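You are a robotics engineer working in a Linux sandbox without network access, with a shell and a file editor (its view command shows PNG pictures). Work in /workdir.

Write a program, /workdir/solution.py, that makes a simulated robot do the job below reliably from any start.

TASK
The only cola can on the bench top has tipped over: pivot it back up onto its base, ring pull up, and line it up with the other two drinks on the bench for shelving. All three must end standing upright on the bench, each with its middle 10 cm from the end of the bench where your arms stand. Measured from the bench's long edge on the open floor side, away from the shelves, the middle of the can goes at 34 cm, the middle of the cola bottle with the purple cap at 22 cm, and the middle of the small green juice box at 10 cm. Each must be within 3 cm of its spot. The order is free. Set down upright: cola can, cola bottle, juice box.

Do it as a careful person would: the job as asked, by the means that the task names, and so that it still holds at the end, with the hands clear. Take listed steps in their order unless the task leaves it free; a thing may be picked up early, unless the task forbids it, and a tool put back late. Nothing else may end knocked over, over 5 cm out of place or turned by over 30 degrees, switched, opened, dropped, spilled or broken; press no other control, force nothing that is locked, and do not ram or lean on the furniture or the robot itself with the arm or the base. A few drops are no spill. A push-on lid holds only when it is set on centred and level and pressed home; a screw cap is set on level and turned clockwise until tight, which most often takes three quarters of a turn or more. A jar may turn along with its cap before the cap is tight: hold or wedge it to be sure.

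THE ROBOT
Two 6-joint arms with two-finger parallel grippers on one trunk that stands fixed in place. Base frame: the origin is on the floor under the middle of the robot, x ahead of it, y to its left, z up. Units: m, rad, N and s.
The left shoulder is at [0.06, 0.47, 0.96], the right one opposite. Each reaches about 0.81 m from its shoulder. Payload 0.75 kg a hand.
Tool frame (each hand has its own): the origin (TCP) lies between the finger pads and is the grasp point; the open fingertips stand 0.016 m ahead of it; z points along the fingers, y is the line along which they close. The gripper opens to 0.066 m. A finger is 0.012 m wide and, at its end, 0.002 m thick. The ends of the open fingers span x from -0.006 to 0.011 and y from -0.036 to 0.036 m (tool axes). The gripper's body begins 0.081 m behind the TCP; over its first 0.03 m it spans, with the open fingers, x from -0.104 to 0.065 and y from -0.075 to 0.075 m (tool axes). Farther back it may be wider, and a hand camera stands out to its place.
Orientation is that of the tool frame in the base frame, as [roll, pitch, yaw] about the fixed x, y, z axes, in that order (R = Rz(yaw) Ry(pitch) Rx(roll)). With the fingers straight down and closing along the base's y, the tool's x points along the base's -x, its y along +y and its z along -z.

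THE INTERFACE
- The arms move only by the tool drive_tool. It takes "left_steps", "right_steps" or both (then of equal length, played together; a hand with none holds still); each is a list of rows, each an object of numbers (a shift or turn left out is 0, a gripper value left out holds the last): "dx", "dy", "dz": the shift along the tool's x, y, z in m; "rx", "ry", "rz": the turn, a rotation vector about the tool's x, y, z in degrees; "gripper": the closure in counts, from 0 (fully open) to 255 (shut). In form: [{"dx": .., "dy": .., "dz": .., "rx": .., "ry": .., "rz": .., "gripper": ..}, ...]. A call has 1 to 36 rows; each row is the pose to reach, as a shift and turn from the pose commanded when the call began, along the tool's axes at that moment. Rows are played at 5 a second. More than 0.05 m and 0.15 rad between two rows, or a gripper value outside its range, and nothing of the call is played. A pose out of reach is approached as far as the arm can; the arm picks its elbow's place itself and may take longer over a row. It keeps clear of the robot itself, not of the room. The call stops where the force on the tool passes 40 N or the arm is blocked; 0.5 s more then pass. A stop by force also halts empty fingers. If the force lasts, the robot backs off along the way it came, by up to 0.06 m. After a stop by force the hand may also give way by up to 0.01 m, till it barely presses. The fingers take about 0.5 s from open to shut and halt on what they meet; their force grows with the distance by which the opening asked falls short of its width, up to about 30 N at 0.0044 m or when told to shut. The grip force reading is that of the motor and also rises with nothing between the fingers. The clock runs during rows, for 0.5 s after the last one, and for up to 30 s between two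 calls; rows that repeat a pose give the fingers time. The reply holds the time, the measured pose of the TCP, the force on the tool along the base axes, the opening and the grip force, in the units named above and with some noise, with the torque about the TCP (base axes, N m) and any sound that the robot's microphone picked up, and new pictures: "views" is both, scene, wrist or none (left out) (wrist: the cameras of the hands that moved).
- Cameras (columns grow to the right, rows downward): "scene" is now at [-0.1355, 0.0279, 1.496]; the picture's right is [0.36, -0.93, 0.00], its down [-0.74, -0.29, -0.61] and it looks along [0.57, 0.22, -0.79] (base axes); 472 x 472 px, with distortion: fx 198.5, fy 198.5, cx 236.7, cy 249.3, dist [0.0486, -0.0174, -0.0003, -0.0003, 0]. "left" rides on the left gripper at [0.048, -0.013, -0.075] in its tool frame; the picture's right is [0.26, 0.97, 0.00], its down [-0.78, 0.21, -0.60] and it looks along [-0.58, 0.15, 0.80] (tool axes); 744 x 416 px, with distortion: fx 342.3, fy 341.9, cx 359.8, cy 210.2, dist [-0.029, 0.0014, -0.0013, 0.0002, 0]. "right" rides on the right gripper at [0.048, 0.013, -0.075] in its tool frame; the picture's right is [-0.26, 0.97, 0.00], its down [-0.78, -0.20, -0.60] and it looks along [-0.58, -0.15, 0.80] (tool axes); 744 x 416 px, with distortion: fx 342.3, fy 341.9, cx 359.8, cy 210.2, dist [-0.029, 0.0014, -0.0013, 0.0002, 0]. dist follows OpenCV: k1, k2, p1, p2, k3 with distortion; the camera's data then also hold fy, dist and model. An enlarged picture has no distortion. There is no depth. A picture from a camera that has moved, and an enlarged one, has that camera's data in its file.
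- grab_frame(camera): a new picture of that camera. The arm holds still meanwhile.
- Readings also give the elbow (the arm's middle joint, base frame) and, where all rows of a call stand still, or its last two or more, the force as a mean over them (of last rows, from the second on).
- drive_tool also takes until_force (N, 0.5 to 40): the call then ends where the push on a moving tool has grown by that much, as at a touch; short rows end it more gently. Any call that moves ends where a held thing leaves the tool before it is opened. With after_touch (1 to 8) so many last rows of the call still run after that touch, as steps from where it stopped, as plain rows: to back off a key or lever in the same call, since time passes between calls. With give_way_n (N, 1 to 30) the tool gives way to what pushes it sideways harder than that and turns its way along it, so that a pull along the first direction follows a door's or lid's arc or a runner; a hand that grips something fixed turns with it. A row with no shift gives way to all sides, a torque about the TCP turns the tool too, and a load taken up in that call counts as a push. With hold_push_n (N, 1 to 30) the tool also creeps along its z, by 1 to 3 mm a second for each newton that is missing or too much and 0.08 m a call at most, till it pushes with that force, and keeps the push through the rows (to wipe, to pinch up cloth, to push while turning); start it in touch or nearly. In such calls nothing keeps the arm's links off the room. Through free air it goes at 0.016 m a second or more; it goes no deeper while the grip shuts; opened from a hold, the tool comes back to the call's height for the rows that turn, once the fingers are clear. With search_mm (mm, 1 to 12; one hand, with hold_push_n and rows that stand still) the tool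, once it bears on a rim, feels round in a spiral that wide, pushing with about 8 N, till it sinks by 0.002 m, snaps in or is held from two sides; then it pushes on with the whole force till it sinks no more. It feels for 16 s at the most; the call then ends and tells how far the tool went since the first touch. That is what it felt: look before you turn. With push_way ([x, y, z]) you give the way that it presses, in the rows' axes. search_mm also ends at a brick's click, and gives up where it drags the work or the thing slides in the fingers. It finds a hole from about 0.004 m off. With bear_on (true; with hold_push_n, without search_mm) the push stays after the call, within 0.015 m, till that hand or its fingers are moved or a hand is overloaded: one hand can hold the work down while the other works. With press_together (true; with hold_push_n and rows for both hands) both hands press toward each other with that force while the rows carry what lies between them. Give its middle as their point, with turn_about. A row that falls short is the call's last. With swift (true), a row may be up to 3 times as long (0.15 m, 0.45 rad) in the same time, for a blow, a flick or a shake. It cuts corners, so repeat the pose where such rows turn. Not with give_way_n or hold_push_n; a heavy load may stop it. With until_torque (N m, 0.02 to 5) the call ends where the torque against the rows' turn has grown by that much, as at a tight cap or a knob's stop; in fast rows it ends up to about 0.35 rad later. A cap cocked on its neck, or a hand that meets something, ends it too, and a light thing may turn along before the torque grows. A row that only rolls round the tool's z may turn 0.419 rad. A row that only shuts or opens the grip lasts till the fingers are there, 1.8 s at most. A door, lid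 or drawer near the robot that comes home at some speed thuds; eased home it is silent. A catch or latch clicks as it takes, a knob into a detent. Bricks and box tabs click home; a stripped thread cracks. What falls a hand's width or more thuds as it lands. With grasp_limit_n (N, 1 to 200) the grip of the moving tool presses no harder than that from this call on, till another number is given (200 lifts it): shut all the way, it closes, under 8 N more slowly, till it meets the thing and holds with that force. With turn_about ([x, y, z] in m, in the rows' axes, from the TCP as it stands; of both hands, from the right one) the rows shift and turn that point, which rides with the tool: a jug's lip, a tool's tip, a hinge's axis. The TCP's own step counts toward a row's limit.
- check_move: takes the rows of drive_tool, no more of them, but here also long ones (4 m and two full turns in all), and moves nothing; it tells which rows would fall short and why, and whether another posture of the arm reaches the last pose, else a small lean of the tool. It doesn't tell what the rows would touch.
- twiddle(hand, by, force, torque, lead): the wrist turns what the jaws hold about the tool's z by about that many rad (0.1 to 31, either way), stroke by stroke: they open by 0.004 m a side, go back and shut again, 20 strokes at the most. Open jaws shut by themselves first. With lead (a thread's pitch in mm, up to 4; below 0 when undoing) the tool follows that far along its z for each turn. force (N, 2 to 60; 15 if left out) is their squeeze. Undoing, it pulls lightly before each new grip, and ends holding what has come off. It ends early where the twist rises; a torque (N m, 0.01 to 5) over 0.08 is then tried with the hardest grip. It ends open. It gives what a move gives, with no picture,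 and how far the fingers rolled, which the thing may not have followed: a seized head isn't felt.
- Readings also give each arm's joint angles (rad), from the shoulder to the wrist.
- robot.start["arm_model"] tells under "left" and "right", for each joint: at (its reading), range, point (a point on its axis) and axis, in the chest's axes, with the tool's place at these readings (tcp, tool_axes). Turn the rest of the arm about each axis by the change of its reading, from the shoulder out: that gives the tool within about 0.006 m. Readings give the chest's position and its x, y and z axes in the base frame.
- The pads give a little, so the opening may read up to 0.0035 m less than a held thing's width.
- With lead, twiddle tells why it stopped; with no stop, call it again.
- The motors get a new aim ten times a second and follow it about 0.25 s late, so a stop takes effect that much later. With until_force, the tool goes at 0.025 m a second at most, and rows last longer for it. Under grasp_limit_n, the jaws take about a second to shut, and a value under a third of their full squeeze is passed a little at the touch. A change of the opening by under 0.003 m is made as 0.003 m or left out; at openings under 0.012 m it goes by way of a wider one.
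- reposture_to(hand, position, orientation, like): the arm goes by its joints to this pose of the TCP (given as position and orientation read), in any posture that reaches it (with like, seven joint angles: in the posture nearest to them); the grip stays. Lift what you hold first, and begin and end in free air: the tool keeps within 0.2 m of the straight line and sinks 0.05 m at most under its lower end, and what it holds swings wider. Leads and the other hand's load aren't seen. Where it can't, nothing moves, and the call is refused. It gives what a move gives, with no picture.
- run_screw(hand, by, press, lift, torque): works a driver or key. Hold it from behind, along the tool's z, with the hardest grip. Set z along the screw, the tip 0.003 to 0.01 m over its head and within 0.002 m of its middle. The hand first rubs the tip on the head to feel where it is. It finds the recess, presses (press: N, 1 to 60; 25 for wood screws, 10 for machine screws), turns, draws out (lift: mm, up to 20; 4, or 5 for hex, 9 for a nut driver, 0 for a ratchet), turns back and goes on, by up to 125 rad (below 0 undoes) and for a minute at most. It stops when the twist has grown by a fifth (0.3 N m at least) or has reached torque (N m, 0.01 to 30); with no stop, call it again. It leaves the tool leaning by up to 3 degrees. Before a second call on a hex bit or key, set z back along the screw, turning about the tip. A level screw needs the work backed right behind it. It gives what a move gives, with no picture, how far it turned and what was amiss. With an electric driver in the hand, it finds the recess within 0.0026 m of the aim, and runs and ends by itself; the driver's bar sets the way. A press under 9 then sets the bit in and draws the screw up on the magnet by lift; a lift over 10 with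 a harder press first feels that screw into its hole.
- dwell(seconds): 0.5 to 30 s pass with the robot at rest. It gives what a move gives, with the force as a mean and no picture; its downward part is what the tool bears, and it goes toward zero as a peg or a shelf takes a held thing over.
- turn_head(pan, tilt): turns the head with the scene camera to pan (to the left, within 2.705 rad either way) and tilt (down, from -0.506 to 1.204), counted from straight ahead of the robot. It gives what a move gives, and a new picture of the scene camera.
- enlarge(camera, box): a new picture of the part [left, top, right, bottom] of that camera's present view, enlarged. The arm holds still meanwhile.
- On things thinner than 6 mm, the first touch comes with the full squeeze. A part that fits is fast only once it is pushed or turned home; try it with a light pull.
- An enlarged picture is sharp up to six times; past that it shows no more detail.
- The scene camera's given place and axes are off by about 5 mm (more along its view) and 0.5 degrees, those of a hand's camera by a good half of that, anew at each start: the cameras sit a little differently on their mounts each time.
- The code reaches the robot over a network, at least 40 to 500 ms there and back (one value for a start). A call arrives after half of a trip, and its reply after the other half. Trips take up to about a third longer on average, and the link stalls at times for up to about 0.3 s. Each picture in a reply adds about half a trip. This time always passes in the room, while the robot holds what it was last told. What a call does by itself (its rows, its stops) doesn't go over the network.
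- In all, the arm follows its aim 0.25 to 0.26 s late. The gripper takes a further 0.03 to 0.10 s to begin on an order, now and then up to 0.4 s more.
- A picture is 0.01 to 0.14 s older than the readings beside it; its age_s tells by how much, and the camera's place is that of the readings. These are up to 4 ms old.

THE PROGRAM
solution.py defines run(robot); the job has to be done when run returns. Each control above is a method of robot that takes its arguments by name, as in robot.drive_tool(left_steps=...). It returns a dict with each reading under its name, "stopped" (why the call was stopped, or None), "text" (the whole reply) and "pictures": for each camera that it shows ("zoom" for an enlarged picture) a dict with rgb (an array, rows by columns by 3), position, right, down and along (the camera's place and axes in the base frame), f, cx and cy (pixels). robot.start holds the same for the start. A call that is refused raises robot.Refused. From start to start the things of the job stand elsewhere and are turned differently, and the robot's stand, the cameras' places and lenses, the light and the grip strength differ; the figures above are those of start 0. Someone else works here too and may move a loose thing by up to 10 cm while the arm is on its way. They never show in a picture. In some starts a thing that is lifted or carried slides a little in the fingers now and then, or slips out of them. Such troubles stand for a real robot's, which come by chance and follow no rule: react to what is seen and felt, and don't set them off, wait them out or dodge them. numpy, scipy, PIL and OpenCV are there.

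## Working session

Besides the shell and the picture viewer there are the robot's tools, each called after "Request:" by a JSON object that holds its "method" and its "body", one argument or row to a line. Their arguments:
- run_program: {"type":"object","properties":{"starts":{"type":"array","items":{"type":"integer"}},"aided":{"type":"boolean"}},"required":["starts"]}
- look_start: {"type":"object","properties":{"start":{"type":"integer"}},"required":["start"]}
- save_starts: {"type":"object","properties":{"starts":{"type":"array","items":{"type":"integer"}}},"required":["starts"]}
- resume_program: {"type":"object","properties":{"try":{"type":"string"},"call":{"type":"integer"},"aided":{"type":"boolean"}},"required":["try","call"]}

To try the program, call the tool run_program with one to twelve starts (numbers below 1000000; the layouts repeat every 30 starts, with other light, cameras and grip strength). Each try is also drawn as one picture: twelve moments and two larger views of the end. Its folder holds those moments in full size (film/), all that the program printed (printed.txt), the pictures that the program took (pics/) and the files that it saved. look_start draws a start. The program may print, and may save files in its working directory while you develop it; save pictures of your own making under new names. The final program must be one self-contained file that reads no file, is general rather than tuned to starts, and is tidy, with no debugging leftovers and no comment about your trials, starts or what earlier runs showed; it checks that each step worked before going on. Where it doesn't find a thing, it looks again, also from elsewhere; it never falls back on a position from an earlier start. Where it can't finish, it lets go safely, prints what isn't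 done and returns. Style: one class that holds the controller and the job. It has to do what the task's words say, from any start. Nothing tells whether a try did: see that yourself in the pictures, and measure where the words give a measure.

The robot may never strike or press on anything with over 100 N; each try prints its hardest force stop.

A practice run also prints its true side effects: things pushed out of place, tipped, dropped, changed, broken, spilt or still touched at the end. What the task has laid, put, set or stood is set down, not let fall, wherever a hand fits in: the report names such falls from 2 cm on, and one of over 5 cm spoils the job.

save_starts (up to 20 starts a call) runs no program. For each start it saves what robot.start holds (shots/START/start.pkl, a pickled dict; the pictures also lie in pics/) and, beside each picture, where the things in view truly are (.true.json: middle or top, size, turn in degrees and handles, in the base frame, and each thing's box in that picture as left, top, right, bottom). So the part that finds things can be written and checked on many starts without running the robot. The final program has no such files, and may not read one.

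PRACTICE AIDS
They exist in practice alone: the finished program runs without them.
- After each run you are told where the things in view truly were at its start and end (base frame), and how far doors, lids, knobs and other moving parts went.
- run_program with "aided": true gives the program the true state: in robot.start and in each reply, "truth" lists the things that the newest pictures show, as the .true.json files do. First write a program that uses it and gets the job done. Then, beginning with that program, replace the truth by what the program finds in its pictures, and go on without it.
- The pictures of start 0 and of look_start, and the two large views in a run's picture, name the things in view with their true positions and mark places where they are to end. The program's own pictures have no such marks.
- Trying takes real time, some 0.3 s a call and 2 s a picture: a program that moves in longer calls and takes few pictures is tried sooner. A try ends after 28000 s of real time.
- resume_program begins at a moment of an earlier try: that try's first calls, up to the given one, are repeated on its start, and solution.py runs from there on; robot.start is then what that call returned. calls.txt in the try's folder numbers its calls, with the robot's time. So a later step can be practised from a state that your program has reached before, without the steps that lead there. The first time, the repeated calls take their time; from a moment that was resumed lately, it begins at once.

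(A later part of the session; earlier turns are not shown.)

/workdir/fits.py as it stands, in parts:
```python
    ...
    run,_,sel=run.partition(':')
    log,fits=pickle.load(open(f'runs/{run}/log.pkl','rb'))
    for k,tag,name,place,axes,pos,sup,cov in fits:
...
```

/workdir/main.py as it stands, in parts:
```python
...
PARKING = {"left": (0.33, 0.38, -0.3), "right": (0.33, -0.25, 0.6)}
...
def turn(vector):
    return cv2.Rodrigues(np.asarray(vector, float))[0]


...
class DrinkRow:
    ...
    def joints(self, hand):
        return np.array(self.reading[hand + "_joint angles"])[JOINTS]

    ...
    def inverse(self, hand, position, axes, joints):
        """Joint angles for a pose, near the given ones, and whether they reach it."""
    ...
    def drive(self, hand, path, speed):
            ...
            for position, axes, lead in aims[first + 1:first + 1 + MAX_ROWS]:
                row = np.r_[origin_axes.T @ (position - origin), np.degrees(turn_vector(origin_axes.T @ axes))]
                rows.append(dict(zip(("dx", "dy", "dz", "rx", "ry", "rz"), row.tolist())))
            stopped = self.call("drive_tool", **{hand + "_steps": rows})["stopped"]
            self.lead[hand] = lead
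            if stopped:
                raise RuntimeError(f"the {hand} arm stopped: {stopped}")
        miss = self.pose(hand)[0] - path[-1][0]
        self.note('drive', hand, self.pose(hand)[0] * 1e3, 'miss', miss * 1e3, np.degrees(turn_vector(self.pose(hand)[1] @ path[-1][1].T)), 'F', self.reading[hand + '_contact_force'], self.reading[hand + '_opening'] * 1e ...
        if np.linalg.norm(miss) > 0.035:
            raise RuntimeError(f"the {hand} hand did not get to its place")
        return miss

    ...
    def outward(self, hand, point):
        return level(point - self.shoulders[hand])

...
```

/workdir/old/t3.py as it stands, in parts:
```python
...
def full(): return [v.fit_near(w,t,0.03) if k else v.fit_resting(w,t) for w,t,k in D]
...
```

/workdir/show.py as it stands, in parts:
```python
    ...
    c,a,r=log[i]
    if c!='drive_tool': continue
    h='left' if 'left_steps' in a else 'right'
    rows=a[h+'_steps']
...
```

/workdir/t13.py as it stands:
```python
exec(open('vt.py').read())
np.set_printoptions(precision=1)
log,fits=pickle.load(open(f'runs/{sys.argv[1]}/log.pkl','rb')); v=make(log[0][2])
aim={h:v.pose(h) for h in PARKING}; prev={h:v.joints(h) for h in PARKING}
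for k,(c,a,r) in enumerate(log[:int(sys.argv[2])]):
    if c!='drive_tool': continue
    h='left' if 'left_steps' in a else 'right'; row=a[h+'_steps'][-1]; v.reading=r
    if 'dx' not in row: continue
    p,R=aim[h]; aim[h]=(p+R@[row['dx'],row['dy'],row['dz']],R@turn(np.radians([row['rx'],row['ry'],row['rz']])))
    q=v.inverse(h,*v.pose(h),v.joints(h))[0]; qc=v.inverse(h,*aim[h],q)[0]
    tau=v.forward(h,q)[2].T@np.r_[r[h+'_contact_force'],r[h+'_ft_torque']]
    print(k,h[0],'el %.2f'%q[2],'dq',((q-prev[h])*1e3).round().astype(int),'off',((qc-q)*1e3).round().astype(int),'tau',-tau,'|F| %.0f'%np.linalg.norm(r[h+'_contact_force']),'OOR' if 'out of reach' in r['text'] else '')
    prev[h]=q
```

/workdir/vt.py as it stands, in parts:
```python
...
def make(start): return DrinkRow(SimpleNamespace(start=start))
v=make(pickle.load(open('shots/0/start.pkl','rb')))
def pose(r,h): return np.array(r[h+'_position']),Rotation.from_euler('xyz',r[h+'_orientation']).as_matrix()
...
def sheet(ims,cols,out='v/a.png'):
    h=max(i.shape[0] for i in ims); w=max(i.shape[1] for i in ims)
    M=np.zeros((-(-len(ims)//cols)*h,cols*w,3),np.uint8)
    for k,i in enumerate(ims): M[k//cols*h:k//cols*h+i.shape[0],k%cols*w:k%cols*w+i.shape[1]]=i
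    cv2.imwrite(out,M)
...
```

```bash
cd /workdir && python t13.py 011_start2 137; cat vt.py
```

```text
1 l el 1.82 dq [-173 -464  332   -2 -185 -471] off [  2  -9   5 -10   6   1] tau [-0.5  0.5  4.4 -0.4  2.9 -0. ] |F| 14 
2 r el 1.65 dq [-379 -680  779  -19 -409 -974] off [  4  -6  -4 -16   9   2] tau [-0.3 -0.1  4.2 -0.3  3.2 -0. ] |F| 15 
8 l el 1.91 dq [-177   -8   89    1 -379 -658] off [-1 -2  6 -4 -7 -5] tau [-0.8  1.5  3.9 -0.5  1.6 -0.1] |F| 11 
10 l el 1.98 dq [-12 462  66   1  69 -22] off [  2  14 -11 -11   5   9] tau [-0.2 -1.4 -5.2 -0.  -2.4  0. ] |F| 14 
13 l el 1.99 dq [  63  166   13    1 -164   96] off [  5  11   3  -7 -11  11] tau [ 0.2  0.6 -1.1  0.1 -1.2  0. ] |F| 6 
16 l el 2.04 dq [ -14   47   49    3 -112   -9] off [ 0  9 12 -8 -9  8] tau [-0.2  2.3  2.4 -0.1  0.3  0. ] |F| 7 
17 l el 2.05 dq [ 0 -1  9  0 -2  0] off [  4   1  11 -10  -4  16] tau [-0.2  2.   3.8  0.   1.4  0.1] |F| 9 
20 l el 2.02 dq [ 17  13 -33  -6  17  32] off [  1  11 -10  -4   6   2] tau [ 0.5 -1.  -4.8  0.1 -2.3 -0.1] |F| 13 
25 l el 1.86 dq [  40  -10 -154    7  173   32] off [  4   0 -12  -9   6  11] tau [ 0.1 -2.7 -5.2  0.2 -2.   0.1] |F| 13 
27 l el 1.66 dq [  54   54 -206  -14  142   65] off [  2  12 -12  -4   3   4] tau [ 0.2 -1.4 -6.   0.  -3.4  0. ] |F| 19 
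29 l el 1.33 dq [  62  192 -331   11  129   57] off [ 4 19 -6  1  5  7] tau [ 0.7 -0.2 -4.9  0.3 -3.6  0.1] |F| 20 
31 l el 1.33 dq [ 1  1  0 -1 -8  2] off [ 3 23 17  2 -7  5] tau [0.9 6.2 4.9 0.4 0.7 0. ] |F| 14 
32 l el 1.32 dq [-1  1 -2 -1  9 -1] off [ 4 14  3  3 -2  6] tau [ 0.4  0.5 -3.6  0.3 -2.8  0. ] |F| 16 
36 l el 1.25 dq [  2   1 -75   3 102   3] off [  3 -31  -3   0  -2   2] tau [ 0.5 -4.  -3.   0.1 -0.2 -0. ] |F| 9 
37 l el 1.83 dq [ -36 -938  578   -6   19  395] off [  1 -11   8  -3   6  12] tau [-0.1  0.6  4.6  0.   3.   0. ] |F| 14 
43 l el 1.63 dq [ -30  325 -197   68 -392 -193] off [  1  13 -13  -7  -8   1] tau [-0.9 -1.4 -5.5 -0.1 -3.5  0. ] |F| 16 
45 l el 1.75 dq [  7 215 117 -17 -46  -2] off [ 2 12  7 -5 -4  6] tau [ 0.7  2.6  2.6  0.1  0.5 -0.1] |F| 7 
48 l el 1.71 dq [ -9 121 -42  73 -63 -27] off [ -2  13 -12   0  -2  -2] tau [-0.5 -0.8 -5.3  0.1 -3.5 -0. ] |F| 16 
51 l el 1.58 dq [   6   97 -129   -7   40    5] off [ 5  7 -5 -5 -6  4] tau [ 0.2 -1.9 -6.1  0.3 -3.3 -0. ] |F| 18 
54 l el 1.60 dq [  4  25  21  13 -63 -15] off [ 5  9  9 -5 -6  8] tau [ 0.   3.   2.9 -0.1  0.7  0. ] |F| 7 
59 l el 1.58 dq [  0  -1 -23  -9  43   8] off [  5 -28  -9  -5  -3  11] tau [ 0.5 -4.4 -2.8  0.2 -0.4 -0. ] |F| 9 
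60 l el 1.58 dq [  1  -1   1   5 -16   5] off [ -1 -40  -6  -2  -8  -2] tau [-0.5 -4.7 -1.1 -0.   0.7  0. ] |F| 12 
61 l el 1.58 dq [ -3 -10   0  -4   8 -13] off [ -2 -41  -7  -7  -5   4] tau [-0.1 -6.3 -4.2  0.1 -0.4 -0.1] |F| 13 
63 l el 1.68 dq [134 -72 103 -54 -55 161] off [  6 -40   9  -6 -10  12] tau [ 0.1 -1.7  4.6 -0.2  3.4 -0. ] |F| 21 
65 l el 1.75 dq [150 -45  66 -66 -24 190] off [  2 -39  12   4  -9  -4] tau [ 0.8 -1.8  4.2  0.2  3.4 -0. ] |F| 20 
67 l el 1.76 dq [  2   1  14   2 -16   3] off [ -1 -20   5   1  -5  -7] tau [-0.3 -0.5  3.4 -0.   2.2  0. ] |F| 14 
68 l el 1.77 dq [ -1   0   9   1 -14  -7] off [ 0 -5  2  1 -4  0] tau [-0.3  0.2  1.5 -0.2  0.8 -0.1] |F| 5 
69 l el 1.77 dq [ 0  0  2 -1 -7  1] off [ 0  0  7  2 -9 -1] tau [-0.1  1.2  2.  -0.   0.7  0. ] |F| 5 
70 l el 1.78 dq [  0   2   7  -1 -12   1] off [ 0  4  8  3 -9 -2] tau [-0.3  1.2  1.4 -0.1  0.3 -0. ] |F| 4 
71 l el 1.78 dq [ -2   3   4   2 -17  -3] off [ 1  6 11  1 -5  1] tau [-0.3  2.7  3.7 -0.1  1.2 -0. ] |F| 9 
72 l el 1.78 dq [  1   1   2  -3 -10   3] off [ 0 10 16  4 -7 -1] tau [ 0.1  4.6  5.1  0.   1.5 -0. ] |F| 12 
73 l el 1.79 dq [ -1   0   3   1 -12   0] off [ 2 15 20  4 -7 -1] tau [-0.   5.6  6.1 -0.1  1.8 -0. ] |F| 15 
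74 l el 1.79 dq [0 0 0 0 0 1] off [ 2  5  6  4  7 -2] tau [0.7 2.  1.3 0.1 0.4 0. ] |F| 4 
78 l el 1.72 dq [  0 -23 -63  -1 119   3] off [  1 -30  -3   6  -3  -6] tau [ 0.2 -4.1 -3.5 -0.  -0.7 -0. ] |F| 10 
79 l el 1.83 dq [-272 -635  107   10  535 -129] off [ -2 -10   6  -4   6   0] tau [-0.3  0.6  4.5 -0.3  2.9 -0. ] |F| 13 
85 r el 1.29 dq [-169  373 -360  292 -239 -671] off [  5  19 -20  -7  -5  -1] tau [-1.  -1.6 -4.9  0.3 -3.4  0. ] |F| 15 
87 r el 1.61 dq [  11  174  316   70 -377 -147] off [  4  12   5 -12 -10   9] tau [ 0.2  2.6  2.5 -0.2  0.6  0. ] |F| 6 
90 r el 1.50 dq [  46  162 -104  -20  -84   67] off [  6  15 -15 -24  -1  22] tau [-0.  -0.7 -4.4  0.2 -2.9 -0.1] |F| 15 
93 r el 1.21 dq [  58  194 -297  -91   90  153] off [  4  12 -12 -11   2   9] tau [-0.3 -1.  -4.8  0.2 -3.1  0. ] |F| 19 
98 r el 1.18 dq [  1   4 -31  -4  45  10] off [  4 -30   0 -14 -11  10] tau [-0.1 -5.4 -4.9  0.3 -1.8 -0. ] |F| 11 
99 r el 1.19 dq [  0   0  11  -4 -13   5] off [  4 -46  15 -11 -17   6] tau [ 1.2 -1.3  4.7 -0.1  3.9 -0.1] |F| 26 
100 r el 1.20 dq [  0 -23   8   1  -6  -2] off [  5 -40   1  -3  -5  -3] tau [ 0.2 -3.4  0.9  0.1  2.   0. ] |F| 15 
102 r el 1.28 dq [ 97 -43  85 -48 -58 105] off [  6 -36  -6 -16   0  15] tau [ 0.1 -2.4  3.5 -0.   3.2  0.1] |F| 23 
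104 r el 1.31 dq [106 -22  32 -72 -26 144] off [  5 -35  -3 -13   3  16] tau [ 0.4 -1.7  4.4 -0.1  3.4 -0. ] |F| 24 
106 r el 1.31 dq [ 1  0  0 -4  1  9] off [  4 -17   2  -4  -8   1] tau [ 0.1 -1.3  0.9  0.   0.9  0. ] |F| 8 
107 r el 1.33 dq [  0  -2  12   2 -18  -2] off [ 3  0 -5 -3  1  0] tau [ 0.2  0.5  0.9 -0.1  0.6 -0.1] |F| 2 
108 r el 1.33 dq [ 0  1  1 -1 -5  0] off [ 3  4 -1 -1 -4 -2] tau [ 0.8  1.8  2.3  0.1  0.9 -0. ] |F| 6 
109 r el 1.33 dq [ 0  1 -2 -1 12  1] off [ 3 -7 -9 -2 -4  0] tau [ 0.3 -3.4 -4.9  0.1 -2.3 -0. ] |F| 13 
113 r el 1.26 dq [  1 -33 -62 -14  87  14] off [  2 -29 -10  -1   2   2] tau [ 0.4 -4.3 -2.5  0.1 -0.3 -0.1] |F| 8 
114 r el 1.65 dq [-162 -805  389 -102  586  305] off [  7  -6  -1 -13  10  11] tau [-0.3  0.9  4.6 -0.2  3.   0. ] |F| 14 
120 l el 1.69 dq [  489   640  -144 -1714  -846  1846] off [  3  12 -15  -8   4   6] tau [ 2.2  1.4 -2.9 -0.9 -1.4 -0.1] |F| 16 
122 l el 1.54 dq [ -25  250 -149 -178    6  199] off [ -1   9  -9 -11   2  12] tau [ 0.9  2.4 -2.1 -0.7 -1.5 -0.1] |F| 18 
125 l el 1.41 dq [ -60  159 -132 -101  -53  110] off [ -3   7 -12  -6  -6  11] tau [ 1.2  2.8 -1.9 -0.6 -1.6 -0.1] |F| 20 
128 l el 1.15 dq [ -53  140 -256  155  -84 -176] off [ -2   7 -11  -5  -6   4] tau [ 1.3  2.8 -1.9 -0.4 -1.9  0. ] |F| 23 
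133 l el 1.13 dq [  0   3 -23  72 -13 -75] off [ -3 -36  -5 -13   0   8] tau [-0.6 -4.5 -4.1 -0.7 -0.1 -0. ] |F| 11 
134 l el 1.13 dq [  0   0  -1 -20   8  16] off [ -2 -51  -1 -15   5   5] tau [-0.3 -6.8 -3.  -0.6  1.3 -0.1] |F| 12 
135 l el 1.12 dq [  0   0  -1  14   0 -26] off [ -2 -66   7 -19  -4  16] tau [-0.6 -9.6 -3.8 -0.6  1.5  0. ] |F| 20 
136 l el 1.13 dq [ 0 -1  4  6 -7 -2] off [  0 -80  14 -41  -1  42] tau [ 0.4 -0.5 -1.3 -0.3 -0.3 -0.1] |F| 7 
import pickle,glob,sys,time,json
import numpy as np,cv2
exec(open('main.py').read())
np.set_printoptions(precision=2,suppress=True,linewidth=200)
DrinkRow.note=lambda *a,**k:None
def make(start): return DrinkRow(SimpleNamespace(start=start))
v=make(pickle.load(open('shots/0/start.pkl','rb')))
def pose(r,h): return np.array(r[h+'_position']),Rotation.from_euler('xyz',r[h+'_orientation']).as_matrix()
def draw(view,meshes,place,axes,sc=1,box=None,gain=1.5,text=''):
    im=np.clip(view['rgb'][:,:,::-1]*gain,0,255).astype(np.uint8)
    P=v.edges(view,meshes,place,axes)[0]; q=v.project(view,place+P@axes.T)
    if box is not None:
        c=(q.min(0)+q.max(0))/2 if len(q) else np.array([236,200]); s=(q.max(0)-q.min(0)).max()*1.25+10 if len(q) else 400
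        sc=box/s; M=np.array([[sc,0,box/2-sc*c[0]],[0,sc,box/2-sc*c[1]]]); im=cv2.warpAffine(im,M,(box,box),flags=cv2.INTER_CUBIC); q=q*sc+M[:,2]
    for a in q: cv2.circle(im,(int(a[0]*16),int(a[1]*16)),10,(0,0,255),-1,cv2.LINE_AA,4)
    cv2.putText(im,text,(3,14),0,.5,(0,0,0),3);cv2.putText(im,text,(3,14),0,.5,(0,255,255),1)
    return im
def sheet(ims,cols,out='v/a.png'):
    h=max(i.shape[0] for i in ims); w=max(i.shape[1] for i in ims)
    M=np.zeros((-(-len(ims)//cols)*h,cols*w,3),np.uint8)
    for k,i in enumerate(ims): M[k//cols*h:k//cols*h+i.shape[0],k%cols*w:k%cols*w+i.shape[1]]=i
    cv2.imwrite(out,M)
def truth(rep):
    t=rep.get('truth',[])
    if isinstance(t,dict): t=t['things']
    return {a['name']:a for a in t}
def true_thing(T,n):
    t=T[n]; ax=turn(UP*np.radians(t['yaw']))
    if t['tilt']>45: ax=turn(UP*np.radians(t['yaw']+90))@turn([0,np.pi/2,0])
    return v.thing(n,np.array(t['centre'])-ax[:,2]*t['size'][2]/2,ax)
def layout(s):
    T={}
    for c in ['left','right','scene']:
        for t in json.load(open(f'shots/{s}/pics/000_{c}.true.json'))['things']: T[t['name']]=t
    return T
```

```bash
cd /workdir && awk '/PLAN cola bottle/{c++} c>=1' runs/011_start9/out.txt | grep -v -E "unmoved|find cola can|find juice|bench" | cut -c1-170; grep -B3 TROUBLE runs/011_start0/out.txt | head; grep -E "near" runs/011_start0/out.txt | tail -8;  grep -E "near" runs/011_start2/out.txt | sed -n '48,62p'
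```

```text
116 144.2 PLAN cola bottle left heading -0.68 lean 0.90 [-136.   -85.1    0. ] [-136.   -85.1    0. ]
117 150.6 drive left [ 453.8  252.9 1118.4] miss [ 1.   1.1 -1.6] [0.8 0.3 0.1] F [-10.7, 4.9, -3.9] 65.90
119 153.1 drive left [ 453.2  248.9 1053.4] miss [ 0.4 -2.9  0.8] [-0.3 -0.5 -0.1] F [1.1, -1.4, 6.6] 65.90
121 153.1 near left [-3.8 -1.2 -8.7] [-2.6  1.8  0.2] tool [-24.1  -1.2 102.7] mount [-1.8  0.4 -5.7] 0.88 fit 0.93 0.99
122 156.2 drive left [ 492.4  216.4 1017.3] miss [ 0.3  0.  -0.6] [-0.1  0.1  0.2] F [-11.1, 5.2, -0.4] 65.90
124 156.2 near left [ 2.  -1.4  2. ] [-0.6  1.6 -0.4] tool [-24.8  -0.1  40.7] mount [-1.8  0.4 -5.7] 0.88 fit 0.91 0.99
125 159.1 drive left [ 529.8  186.2 1014.9] miss [ 0.6 -0.7 -1. ] [ 0.4  0.  -0.4] F [-13.7, 5.6, -2.6] 65.90
127 159.1 near left [-1.6 -0.3  1.3] [ 0.4  0.8 -1.3] tool [ 2.9 -1.3  0.1] mount [-1.8  0.4 -5.7] 0.88 fit 0.87 0.99
128 163.5 grip left 255 [ 529.5  184.9 1015.2] 28.40 14.80 None
      TRUE cola bottle [527. 190. 914.] yaw -32.0 tilt 1
130 165.3 drive left [ 528.6  185.8 1015.8] miss [ -0.9   0.9 -12.4] [ 0.9  1.1 -0.2] F [-4.1, 0.9, -11.6] 28.40
      TRUE cola bottle [531. 188. 918.] yaw -31.0 tilt 1
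131 166.6 drive left [ 530.9  184.5 1020.1] miss [ 1.4 -0.4 -8.1] [0.2 0.8 0.1] F [1.0, -0.4, -12.1] 28.40
      TRUE cola bottle [530. 188. 926.] yaw -31.0 tilt 2
132 167.6 drive left [ 529.9  185.5 1028.1] miss [ 0.4  0.6 -0.1] [ 0.5 -0.3 -0. ] F [5.1, -2.5, -13.3] 28.10
132 167.6 lifted
      TRUE cola bottle [482. 157. 928.] yaw -30.0 tilt 1
134 170.1 drive left [ 484.   157.5 1029.4] miss [-0.2  1.   1.2] [-0. -0.  0.] F [17.3, -8.9, -4.1] 28.10
134 170.1 carried
      TRUE cola bottle [436. 125. 927.] yaw -29.0 tilt 1
136 172.6 drive left [ 439.3  127.8 1028.1] miss [ 0.4 -0.4 -0.1] [ 0.4 -0.4  0.3] F [14.3, -11.5, -4.5] 28.10
136 172.6 carried
      TRUE cola bottle [435. 125. 927.] yaw -29.0 tilt 1
      TRUE cola bottle [386.  95. 928.] yaw -29.0 tilt 1
138 175.2 drive left [ 392.4  100.2 1029.5] miss [-1.1  0.4  1.3] [ 0.3 -0.4  0.2] F [12.6, -14.1, -8.0] 28.10
138 175.2 carried
      TRUE cola bottle [386.  94. 927.] yaw -30.0 tilt 2
140 176.9 drive left [ 392.4  100.  1028.6] miss [ 0.  -0.2  3.1] [-0.4 -0.5  0. ] F [5.7, -7.2, -2.0] 28.10
      TRUE cola bottle [384.  93. 926.] yaw -30.0 tilt 2
141 178.1 drive left [ 391.3   99.5 1027.1] miss [-1.1 -0.5  2.5] [-0.2 -0.2 -0.4] F [-1.4, -1.3, -1.2] 28.10
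      TRUE cola bottle [385.  93. 925.] yaw -30.0 tilt 2
142 179.4 drive left [ 391.7   99.5 1026. ] miss [0.4 0.  2.9] [-0.   0.2  0.2] F [0.1, -0.6, 2.0] 28.10
      TRUE cola bottle [384.  93. 920.] yaw -30.0 tilt 2
143 180.6 drive left [ 391.4  100.1 1021.8] miss [-0.3  0.6 -0.2] [ 0. -0.  0.] F [0.9, -1.3, 2.8] 28.10
      TRUE cola bottle [384.  92. 916.] yaw -29.0 tilt 3
144 181.8 drive left [ 392.2   99.7 1018. ] miss [ 0.8 -0.4  0.2] [-0.1  0.   0.1] F [1.3, -1.0, 2.5] 28.10
      TRUE cola bottle [384.  92. 914.] yaw -30.0 tilt 2
145 183.1 drive left [ 392.1   98.9 1015.3] miss [-0.1 -0.8  1.3] [-0.2 -0.3 -0.3] F [1.4, -2.8, 4.6] 28.10
      TRUE cola bottle [384.  91. 914.] yaw -30.0 tilt 2
146 184.3 drive left [ 392.3   98.6 1015.2] miss [ 0.2 -0.3  3.9] [-0.3 -0.4 -0. ] F [1.8, -1.9, 5.6] 28.10
147 185.5 drive left [ 392.5   97.9 1015.1] miss [ 0.2 -0.7  3.9] [-0.5 -0.5 -0.2] F [0.8, -3.1, 7.7] 28.10
148 186.6 drive left [ 392.4   98.2 1015.1] miss [-0.1  0.3 -2. ] [0.1 0.3 0.1] F [-4.4, 5.5, -4.1] 28.10
148 186.6 down
      TRUE cola bottle [382.  86. 913.] yaw -30.0 tilt 1
150 188.5 grip left 0 [ 392.    98.1 1014.8] 65.90 0.00 None
      TRUE cola bottle [386.  87. 913.] yaw -30.0 tilt 1
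      TRUE cola bottle [383.  87. 913.] yaw -30.0 tilt 1
152 190.6 drive left [ 392.5   98.2 1047.3] miss [ 0.5  0.1 -2.5] [ 0.3  0.3 -0.1] F [0.2, -1.0, -9.1] 65.90
      TRUE cola bottle [384.  87. 913.] yaw -30.0 tilt 0
153 194.1 drive left [ 326.8  381.5 1119. ] miss [-3.2  1.5 -1. ] [-1.5 -0.7  0.4] F [1.0, -1.3, -7.8] 65.90
157 195.3 find cola bottle rough 0.78 0.71 True fit 0.71 0.77 True [ 92.2 204.5]
158 195.3 PLAN cola bottle left heading -0.85 lean 0.90 [ 7.9 15.5  0. ] [ 7.9 15.5  0. ]
159 201.8 drive left [ 321.1  165.7 1116.3] miss [ 0.5  2.2 -3.7] [ 1.1 -0.1 -0.2] F [0.9, 0.2, 5.9] 65.90
161 204.4 drive left [ 320.8  161.5 1053. ] miss [ 0.2 -2.   0.4] [-0.1  0.2  0.2] F [1.1, 1.1, 6.3] 65.90
163 204.4 near left [  5.1   3.6 -11.4] [-1.   1.8 -0.2] tool [-25.4   7.2 106.5] mount [-1.8  0.4 -5.7] 0.88 fit 0.89 0.98
164 207.5 drive left [ 360.8  125.9 1015.7] miss [-1.5 -0.2  0.5] [ 0.1 -0.1 -0.2] F [-9.4, 7.8, -1.3] 65.90
166 207.5 near left [-2.3 -2.2  3.4] [-1.   1.6 -0.2] tool [-24.2  -1.8  39.7] mount [-1.8  0.4 -5.7] 0.88 fit 0.89 0.98
167 210.2 drive left [ 391.5   89.5 1015.8] miss [ 1.6 -0.8  1.2] [-0.   0.  -0.1] F [-10.3, 8.7, -2.7] 65.90
169 210.2 near left [-3.3 -0.9  2.1] [ 0.1  0.9 -0.5] tool [ 4.9 -3.8  0.1] mount [-1.8  0.4 -5.7] 0.88 fit 0.85 0.98
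170 212.3 drive left [ 385.9   89.2 1010.2] miss [-0.7 -0.2 -6.5] [0.6 0.5 0. ] F [12.2, -10.9, 0.1] 65.90
171 213.4 drive left [ 385.9   90.3 1015.9] miss [-0.7  0.9 -0.8] [ 0.   0.1 -0.1] F [-1.9, -1.9, -9.6] 65.90
173 213.4 near left [ 0.1  0.6 -0.9] [0.3 0.2 1. ] tool [3.1 0.5 3.6] mount [-1.8  0.4 -5.7] 0.88 fit 0.86 0.98
      TRUE cola bottle [385.  88. 913.] yaw -30.0 tilt 0
174 216.8 grip left 255 [ 386.4   90.7 1017.2] 29.50 15.90 None
      TRUE cola bottle [386.  90. 917.] yaw -29.0 tilt 1
176 218.6 drive left [ 387.6   91.1 1021. ] miss [ 1.2  0.4 -9.2] [0.7 0.7 0.4] F [1.7, -1.3, -13.2] 29.50
      TRUE cola bottle [386.  90. 924.] yaw -29.0 tilt 1
177 219.6 drive left [ 386.8   90.8 1027.3] miss [ 0.4  0.1 -2.9] [0.3 0.3 0. ] F [0.7, -1.6, -15.0] 29.50
177 219.6 lifted
      TRUE cola bottle [394. 104. 927.] yaw -29.0 tilt 2
179 221.3 drive left [ 393.5  104.1 1031. ] miss [-0.8 -2.1  0.8] [-0.2 -0.2 -0.4] F [11.5, -13.9, -7.0] 29.50
179 221.3 carried
      TRUE cola bottle [394. 105. 928.] yaw -28.0 tilt 2
      TRUE cola bottle [395. 106. 926.] yaw -28.0 tilt 3
181 223.0 drive left [ 392.7  104.6 1029.6] miss [-0.8  0.5  2.6] [-0.4 -0.1  0. ] F [7.1, -7.1, -2.0] 29.50
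      TRUE cola bottle [395. 108. 923.] yaw -27.0 tilt 3
182 224.3 drive left [ 393.   105.4 1027.4] miss [0.3 0.8 1.8] [-0.2 -0.2  0.2] F [0.7, 0.4, -2.0] 29.50
      TRUE cola bottle [396. 110. 923.] yaw -26.0 tilt 4
183 225.5 drive left [ 393.7  105.8 1027.3] miss [0.7 0.4 3.9] [-0.  -0.1  0.2] F [0.1, -0.7, 2.1] 29.50
      TRUE cola bottle [395. 111. 920.] yaw -26.0 tilt 4
184 226.7 drive left [ 393.  106. 1024.] miss [-0.7  0.2  0.7] [-0.  0. -0.] F [1.5, -0.7, 2.5] 29.90
      TRUE cola bottle [395. 111. 915.] yaw -25.0 tilt 4
185 228.0 drive left [ 393.   105.5 1019.2] miss [ 0.  -0.5 -0.8] [-0.1 -0.1 -0.2] F [-0.6, -0.8, 3.5] 29.90
      TRUE cola bottle [394. 111. 914.] yaw -25.0 tilt 4
186 229.2 drive left [ 393.2  105.5 1018.5] miss [0.2 0.  3.3] [-0.2 -0.2  0. ] F [1.0, -0.8, 4.5] 29.90
      TRUE cola bottle [395. 111. 914.] yaw -25.0 tilt 4
187 230.4 drive left [ 394.   104.9 1018.7] miss [ 0.8 -0.6  4.2] [-0.4 -0.6 -0. ] F [0.3, -0.3, 5.8] 29.90
      TRUE cola bottle [396. 111. 914.] yaw -25.0 tilt 4
188 231.7 drive left [ 395.7  104.8 1018.4] miss [ 1.7 -0.1  3.7] [-0.4 -0.3  0.3] F [1.2, 0.7, 7.6] 29.90
      TRUE cola bottle [395. 110. 914.] yaw -26.0 tilt 4
189 232.7 drive left [ 395.2  104.4 1018.3] miss [-0.5 -0.4 -2.1] [-0.  -0.  -0.2] F [-2.1, 0.9, -1.3] 29.90
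189 232.7 down
      TRUE cola bottle [395. 116. 913.] yaw -26.0 tilt 1
191 234.6 grip left 0 [ 395.3  104.5 1018.2] 65.90 0.00 None
      TRUE cola bottle [398. 120. 913.] yaw -26.0 tilt 1
      TRUE cola bottle [397. 118. 913.] yaw -26.0 tilt 0
193 236.8 drive left [ 394.4  104.5 1048.7] miss [-0.9  0.  -4.5] [ 0.3  0.5 -0.2] F [0.6, -0.9, -9.8] 65.90
194 240.4 drive left [ 327.5  381.5 1121.5] miss [-2.5  1.5  1.5] [-1.  -0.4  0.2] F [2.2, -1.4, -8.3] 65.90
198 241.7 find cola bottle rough 0.78 0.74 True fit 0.72 0.79 True [105.3 235.6]
199 241.7 PLAN cola bottle left heading -0.82 lean 0.90 [ -5.4 -15.6   0. ] [ -5.4 -15.6   0. ]
200 248.1 drive left [ 329.7  192.2 1118. ] miss [-1.9 -0.3 -2. ] [ 0.7  0.3 -0.2] F [1.6, 0.0, 6.6] 65.90
202 250.6 drive left [ 334.1  191.9 1052.3] miss [ 2.5 -0.6 -0.3] [ 0.3 -0.4 -0.3] F [-1.1, -1.2, 7.2] 65.90
204 250.6 near left [  3.1   2.2 -11.3] [-1.5  1.6 -0.4] tool [-25.4   2.4 105.6] mount [-1.8  0.4 -5.7] 0.88 fit 0.91 0.98
205 254.0 drive left [ 373.5  153.7 1016.1] miss [ 0.9 -1.1  0.8] [-0.3 -0.3  0.4] F [-9.3, 7.1, -3.4] 65.90
207 254.0 near left [-1.6 -1.6  3.5] [-0.8  1.8 -0.3] tool [-22.2  -2.4  38.2] mount [-1.8  0.4 -5.7] 0.88 fit 0.90 0.98
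208 256.8 drive left [ 401.3  120.8 1013.5] miss [-0.6  0.2 -1.3] [-0.   0.4 -0. ] F [-8.9, 9.9, -3.6] 65.90
210 256.8 near left [-2.6 -0.7  1.8] [ 0.1  0.8 -0.5] tool [ 1.7 -2.3  0.7] mount [-1.8  0.4 -5.7] 0.88 fit 0.86 0.98
      TRUE cola bottle [398. 118. 913.] yaw -26.0 tilt 0
211 260.6 grip left 255 [ 400.6  119.3 1013.3] 28.40 15.40 None
      TRUE cola bottle [397. 121. 913.] yaw -26.0 tilt 0
213 262.3 drive left [ 400.9  121.1 1013.5] miss [  0.3   1.8 -12.8] [1.1 1.  0.2] F [-0.9, -0.5, -15.2] 28.40
      TRUE cola bottle [397. 116. 924.] yaw -26.0 tilt 1
214 263.7 drive left [ 399.2  118.4 1023.9] miss [-1.4 -0.9 -2.4] [ 0.3  0.5 -0.5] F [2.1, -1.9, -13.5] 28.40
214 263.7 lifted
      TRUE cola bottle [394. 101. 934.] yaw -26.0 tilt 2
216 265.4 drive left [ 395.1  105.8 1033.8] miss [-0.1  2.1  7.5] [-0.6 -0.7  0.3] F [-9.4, 10.9, -7.9] 28.10
216 265.4 carried
      TRUE cola bottle [394. 101. 929.] yaw -26.0 tilt 2
218 267.1 drive left [ 395.   105.4 1029.6] miss [-0.1 -0.4 -0.2] [ 0.  -0.2 -0.2] F [0.7, -0.1, 3.0] 28.10
      TRUE cola bottle [395. 100. 925.] yaw -26.0 tilt 2
219 268.4 drive left [ 395.5  104.9 1025.3] miss [ 0.5 -0.5 -0.3] [ 0.1 -0.   0.1] F [0.8, -0.4, 2.3] 28.10
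      TRUE cola bottle [394. 100. 922.] yaw -26.0 tilt 2
220 269.6 drive left [ 395.   104.7 1022. ] miss [-0.5 -0.2  0.7] [-0.1  0.  -0.1] F [0.6, -0.3, 2.4] 28.10
      TRUE cola bottle [394. 100. 919.] yaw -26.0 tilt 3
221 270.9 drive left [ 395.   104.7 1018.6] miss [0.  0.  0.6] [-0.1  0.   0. ] F [1.0, -1.2, 2.6] 28.10
      TRUE cola bottle [393. 100. 914.] yaw -26.0 tilt 2
222 272.1 drive left [ 394.5  104.7 1014.5] miss [-0.5  0.  -0.1] [0.1 0.  0. ] F [1.4, 0.5, 2.7] 28.10
223 273.3 drive left [ 394.7  104.2 1013.7] miss [ 0.2 -0.5  3.2] [-0.4 -0.3  0. ] F [1.7, -1.0, 4.7] 28.10
      TRUE cola bottle [394. 100. 914.] yaw -26.0 tilt 2
224 274.5 drive left [ 396.1  103.1 1013.5] miss [ 1.4 -1.1  3.8] [-0.4 -0.4  0.1] F [2.0, -1.7, 7.1] 28.10
225 275.8 drive left [ 396.5  102.8 1013.3] miss [ 0.4 -0.3  3.8] [-0.5 -0.3  0. ] F [1.4, -3.3, 9.0] 28.10
226 276.8 drive left [ 396.4  102.9 1013.2] miss [-0.1  0.1 -2.1] [ 0.3 -0.   0.2] F [-2.1, 4.0, -2.7] 28.10
226 276.8 down
      TRUE cola bottle [397.  99. 913.] yaw -25.0 tilt 1
228 278.7 grip left 0 [ 395.1  104.  1011.1] 65.90 0.00 None
      TRUE cola bottle [396.  96. 913.] yaw -25.0 tilt 0
230 280.8 drive left [ 395.6  102.9 1042.1] miss [ 0.5 -1.1 -4. ] [-0.  -0.  -0.1] F [1.4, -0.4, -9.3] 65.90
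      TRUE cola bottle [396.  97. 913.] yaw -25.0 tilt 0
231 284.2 drive left [ 329.9  382.8 1123.7] miss [-0.1  2.8  3.7] [-1.2 -0.3  0.1] F [0.3, -0.7, -7.8] 65.90
235 285.5 find cola bottle rough 0.78 0.72 True fit 0.72 0.78 True [103.6 214.2]
133 126.0 near left [ 0.4  0.6 -0.7] [0. 0. 0.] tool [ 3.1 -0.1  3.1] mount [-1.7 -0.2  2. ] 0.87 fit 0.00 1.00
134 127.3 grip left 0 [ 602.1   64.1 1022.4] 65.70 0.10 None
136 128.8 drive left [ 603.5   63.  1044.8] miss [  1.4  -1.1 -12.6] [0.9 0.7 0.2] F [-2.9, 0.6, -8.3] 65.70
136 128.8 TROUBLE the left hand's camera doesn't show the cola bottle where it was
93 89.3 near right [-0.5 -1.7 -0.8] [-0.  -0.3 -0.3] tool [-42.8  -3.1  44. ] mount [ 0.6 -3.4 -0.2] 0.82 fit 0.79 0.87
96 91.5 near right [-1.6  1.6 -0.3] [-0.1 -0.2 -0.2] tool [3.3 2.2 3. ] mount [ 0.1 -3.7 -0.6] 0.85 fit 0.66 0.84
127 122.3 near left [-17.2 -13.1   2.1] [ 0.1 -0.3  0.4] tool [ 18.8 -16.7  91.7] mount [-1.7 -0.2  2. ] 0.87 fit 0.91 0.97
130 124.2 near left [-1.4  1.2 -0.6] [ 0.1  0.4 -0.7] tool [-0.1  0.9 45.4] mount [-1.7 -0.2  2. ] 0.87 fit 0.91 0.99
133 126.0 near left [ 0.4  0.6 -0.7] [0. 0. 0.] tool [ 3.1 -0.1  3.1] mount [-1.7 -0.2  2. ] 0.87 fit 0.00 1.00
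147 141.8 near left [-17.2 -13.5   2.2] [-0.  -0.4  0.5] tool [ 16.5 -15.5  91.8] mount [-1.7 -0.2  2. ] 0.87 fit 0.92 0.98
150 143.7 near left [-1.6  1.3 -0.6] [ 0.2  0.5 -0.9] tool [ 0.8 -0.  46. ] mount [-1.7 -0.2  2. ] 0.87 fit 0.91 0.99
153 145.4 near left [-0.4  0.9 -0.8] [-0.3  0.2 -0.4] tool [4.1 1.  2.1] mount [-1.7 -0.2  2. ] 0.87 fit 0.86 0.99
469 468.7 near left [-1.9 -1.6  4.1] [0. 0. 0.] tool [ 0.2 -2.5  0.8] mount [0.4 0.2 5.5] 0.83 fit 0.00 0.95
483 486.2 near left [ -8.2   8.3 -10.9] [-1.5 -0.4  0.2] tool [31.5  6.  96.9] mount [0.4 0.2 5.5] 0.83 fit 0.91 0.99
486 488.3 near left [2.3 3.4 2.1] [-0.4  2.1  0.6] tool [-4.9  6.  49.1] mount [0.4 0.2 5.5] 0.83 fit 0.89 0.99
489 490.1 near left [-2.  -1.5  4.3] [0. 0. 0.] tool [-0.3 -3.  -0.2] mount [0.4 0.2 5.5] 0.83 fit 0.00 0.96
503 507.6 near left [ -8.1   8.7 -11.1] [-1.6 -0.6  0.3] tool [29.4  7.5 97.3] mount [0.4 0.2 5.5] 0.83 fit 0.89 0.99
506 509.7 near left [1.7 2.5 2.5] [-0.5  2.2  0.6] tool [-2.6  3.9 48.7] mount [0.4 0.2 5.5] 0.83 fit 0.88 0.99
509 511.5 near left [-0.9 -0.8  3.5] [-0.3  0.1 -0.3] tool [-0.2 -2.5  1.5] mount [0.4 0.2 5.5] 0.83 fit 0.82 0.99
535 540.4 near left [ -8.4   9.  -11.4] [-1.5 -0.6  0.9] tool [29.1  7.4 96.6] mount [0.4 0.2 5.5] 0.83 fit 0.89 0.99
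538 542.4 near left [2.2 2.2 2.9] [-0.3  2.1 -0.8] tool [-3.9  3.1 49.1] mount [0.4 0.2 5.5] 0.83 fit 0.87 0.99
541 544.3 near left [-1.8 -0.9  3.1] [-0.4  0.2 -0.1] tool [-0.8 -2.1  1.5] mount [0.4 0.2 5.5] 0.83 fit 0.86 0.98
544 545.5 near left [-0.1 -0.5  0.2] [0. 0. 0.] tool [ 4.7 -0.7  1.9] mount [0.4 0.2 5.5] 0.83 fit 0.00 0.98
558 562.8 near left [ -8.5   8.7 -11.5] [-1.6 -0.5 -0.2] tool [29.7  7.1 98.3] mount [0.4 0.2 5.5] 0.83 fit 0.90 0.99
561 564.9 near left [2.6 2.9 2.6] [-0.3  1.8 -0.3] tool [-3.   5.5 48.5] mount [0.4 0.2 5.5] 0.83 fit 0.86 0.99
564 566.8 near left [-2.1 -1.4  3.8] [-0.3  0.4 -0. ] tool [-1.9 -3.3 -0.1] mount [0.4 0.2 5.5] 0.83 fit 0.90 0.98
570 570.5 near left [-0.1  0.1  0.2] [0. 0. 0.] tool [ 3.7 -0.5  2.5] mount [0.4 0.2 5.5] 0.83 fit 0.00 0.98
```

```bash
cd /workdir && cat > t15.py <<'E'
exec(open('vt.py').read())
import matplotlib; matplotlib.use('Agg'); import matplotlib.pyplot as plt
runs=sys.argv[1:]
fig,ax=plt.subplots(2,len(runs),figsize=(4.2*len(runs),8),squeeze=False)
for ri,run in enumerate(runs):
    log,fits=pickle.load(open(f'runs/{run}/log.pkl','rb')); v=make(log[0][2])
    aim={h:v.pose(h) for h in PARKING}; prev={h:v.joints(h) for h in PARKING}
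    for k,(c,a,r) in enumerate(log):
        if c!='drive_tool': continue
        h='left' if 'left_steps' in a else 'right'; row=a[h+'_steps'][-1]; v.reading=r
        if 'dx' not in row: continue
        p,R=aim[h]; aim[h]=(p+R@[row['dx'],row['dy'],row['dz']],R@turn(np.radians([row['rx'],row['ry'],row['rz']])))
        if r['stopped']: aim[h]=v.pose(h); break
        q=v.inverse(h,*v.pose(h),v.joints(h))[0]; qc=v.inverse(h,*aim[h],q)[0]
        dq=q-prev[h]; prev[h]=q; off=(qc-q)*1e3
        P,A=v.pose(h); w=np.linalg.norm(v.outward(h,P-0.2*A[:,2])); o=r[h+'_opening']
        col='k' if o>0.064 else 'r' if o>0.053 else 'b' if o<0.032 else 'g'
        for j in (1,2):
            if abs(dq[j])>0.006: ax[j-1,ri].plot(w,off[j],col+('^' if dq[j]<0 else 'v'),mfc='none' if h=='right' else col,ms=6 if abs(dq[j])>0.04 else 3)
    for j in (0,1): ax[j,ri].grid(); ax[j,ri].set_title(run+' j%d'%(j+2)); ax[j,ri].set_ylim(-75,30)
plt.tight_layout(); plt.savefig('v/a.png',dpi=80)
E
python t15.py 011_start0 011_start2 011_start7 011_start9
```

```text
Traceback (most recent call last):
  File "/workdir/t15.py", line 2, in <module>
    import matplotlib; matplotlib.use('Agg'); import matplotlib.pyplot as plt
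    ^^^^^^^^^^^^^^^^^
ModuleNotFoundError: No module named 'matplotlib'
```

```bash
cd /workdir && cat > t15.py <<'E'
exec(open('vt.py').read())
runs=sys.argv[1:]
ims={}
def px(w,o): return int((w-0.15)/0.45*380+10),int((30-o)/105*400+10)
for ri,run in enumerate(runs):
    for j in (1,2):
        im=np.full((420,400,3),255,np.uint8); ims[j,ri]=im
        for o in range(-70,31,10): cv2.line(im,px(.15,o),px(.6,o),(200,200,200) if o else (0,0,0)); cv2.putText(im,str(o),px(.15,o),0,.35,(0,0,0))
        for w in (.2,.3,.4,.5,.6): cv2.line(im,px(w,30),px(w,-75),(200,200,200)); cv2.putText(im,str(w),px(w,-74),0,.35,(0,0,0))
        cv2.putText(im,f'{run} j{j+1}',(100,20),0,.5,(0,0,0))
    log,fits=pickle.load(open(f'runs/{run}/log.pkl','rb')); v=make(log[0][2])
    aim={h:v.pose(h) for h in PARKING}; prev={h:v.joints(h) for h in PARKING}; dead=set()
    for k,(c,a,r) in enumerate(log):
        if c!='drive_tool': continue
        h='left' if 'left_steps' in a else 'right'; row=a[h+'_steps'][-1]; v.reading=r
        if 'dx' not in row or h in dead: continue
        p,R=aim[h]; aim[h]=(p+R@[row['dx'],row['dy'],row['dz']],R@turn(np.radians([row['rx'],row['ry'],row['rz']])))
        if r['stopped']: dead.add(h); continue
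        q=v.inverse(h,*v.pose(h),v.joints(h))[0]; qc=v.inverse(h,*aim[h],q)[0]
        dq=q-prev[h]; prev[h]=q; off=(qc-q)*1e3
        P,A=v.pose(h); w=np.linalg.norm(v.outward(h,P-0.2*A[:,2])); o=r[h+'_opening']
        col=(0,0,0) if o>0.064 else (0,0,255) if o>0.053 else (255,0,0) if o<0.032 else (0,160,0)
        for j in (1,2):
            if abs(dq[j])>0.006: cv2.drawMarker(ims[j,ri],px(w,off[j]),col,cv2.MARKER_TRIANGLE_UP if dq[j]<0 else cv2.MARKER_TILTED_CROSS,10 if abs(dq[j])>0.04 else 5,1 if h=='left' else 2)
sheet([ims[j,r] for j in (1,2) for r in range(len(runs))],len(runs))
E
python t15.py 011_start0 011_start2 011_start7 011_start9
```

```text
(no output)
```

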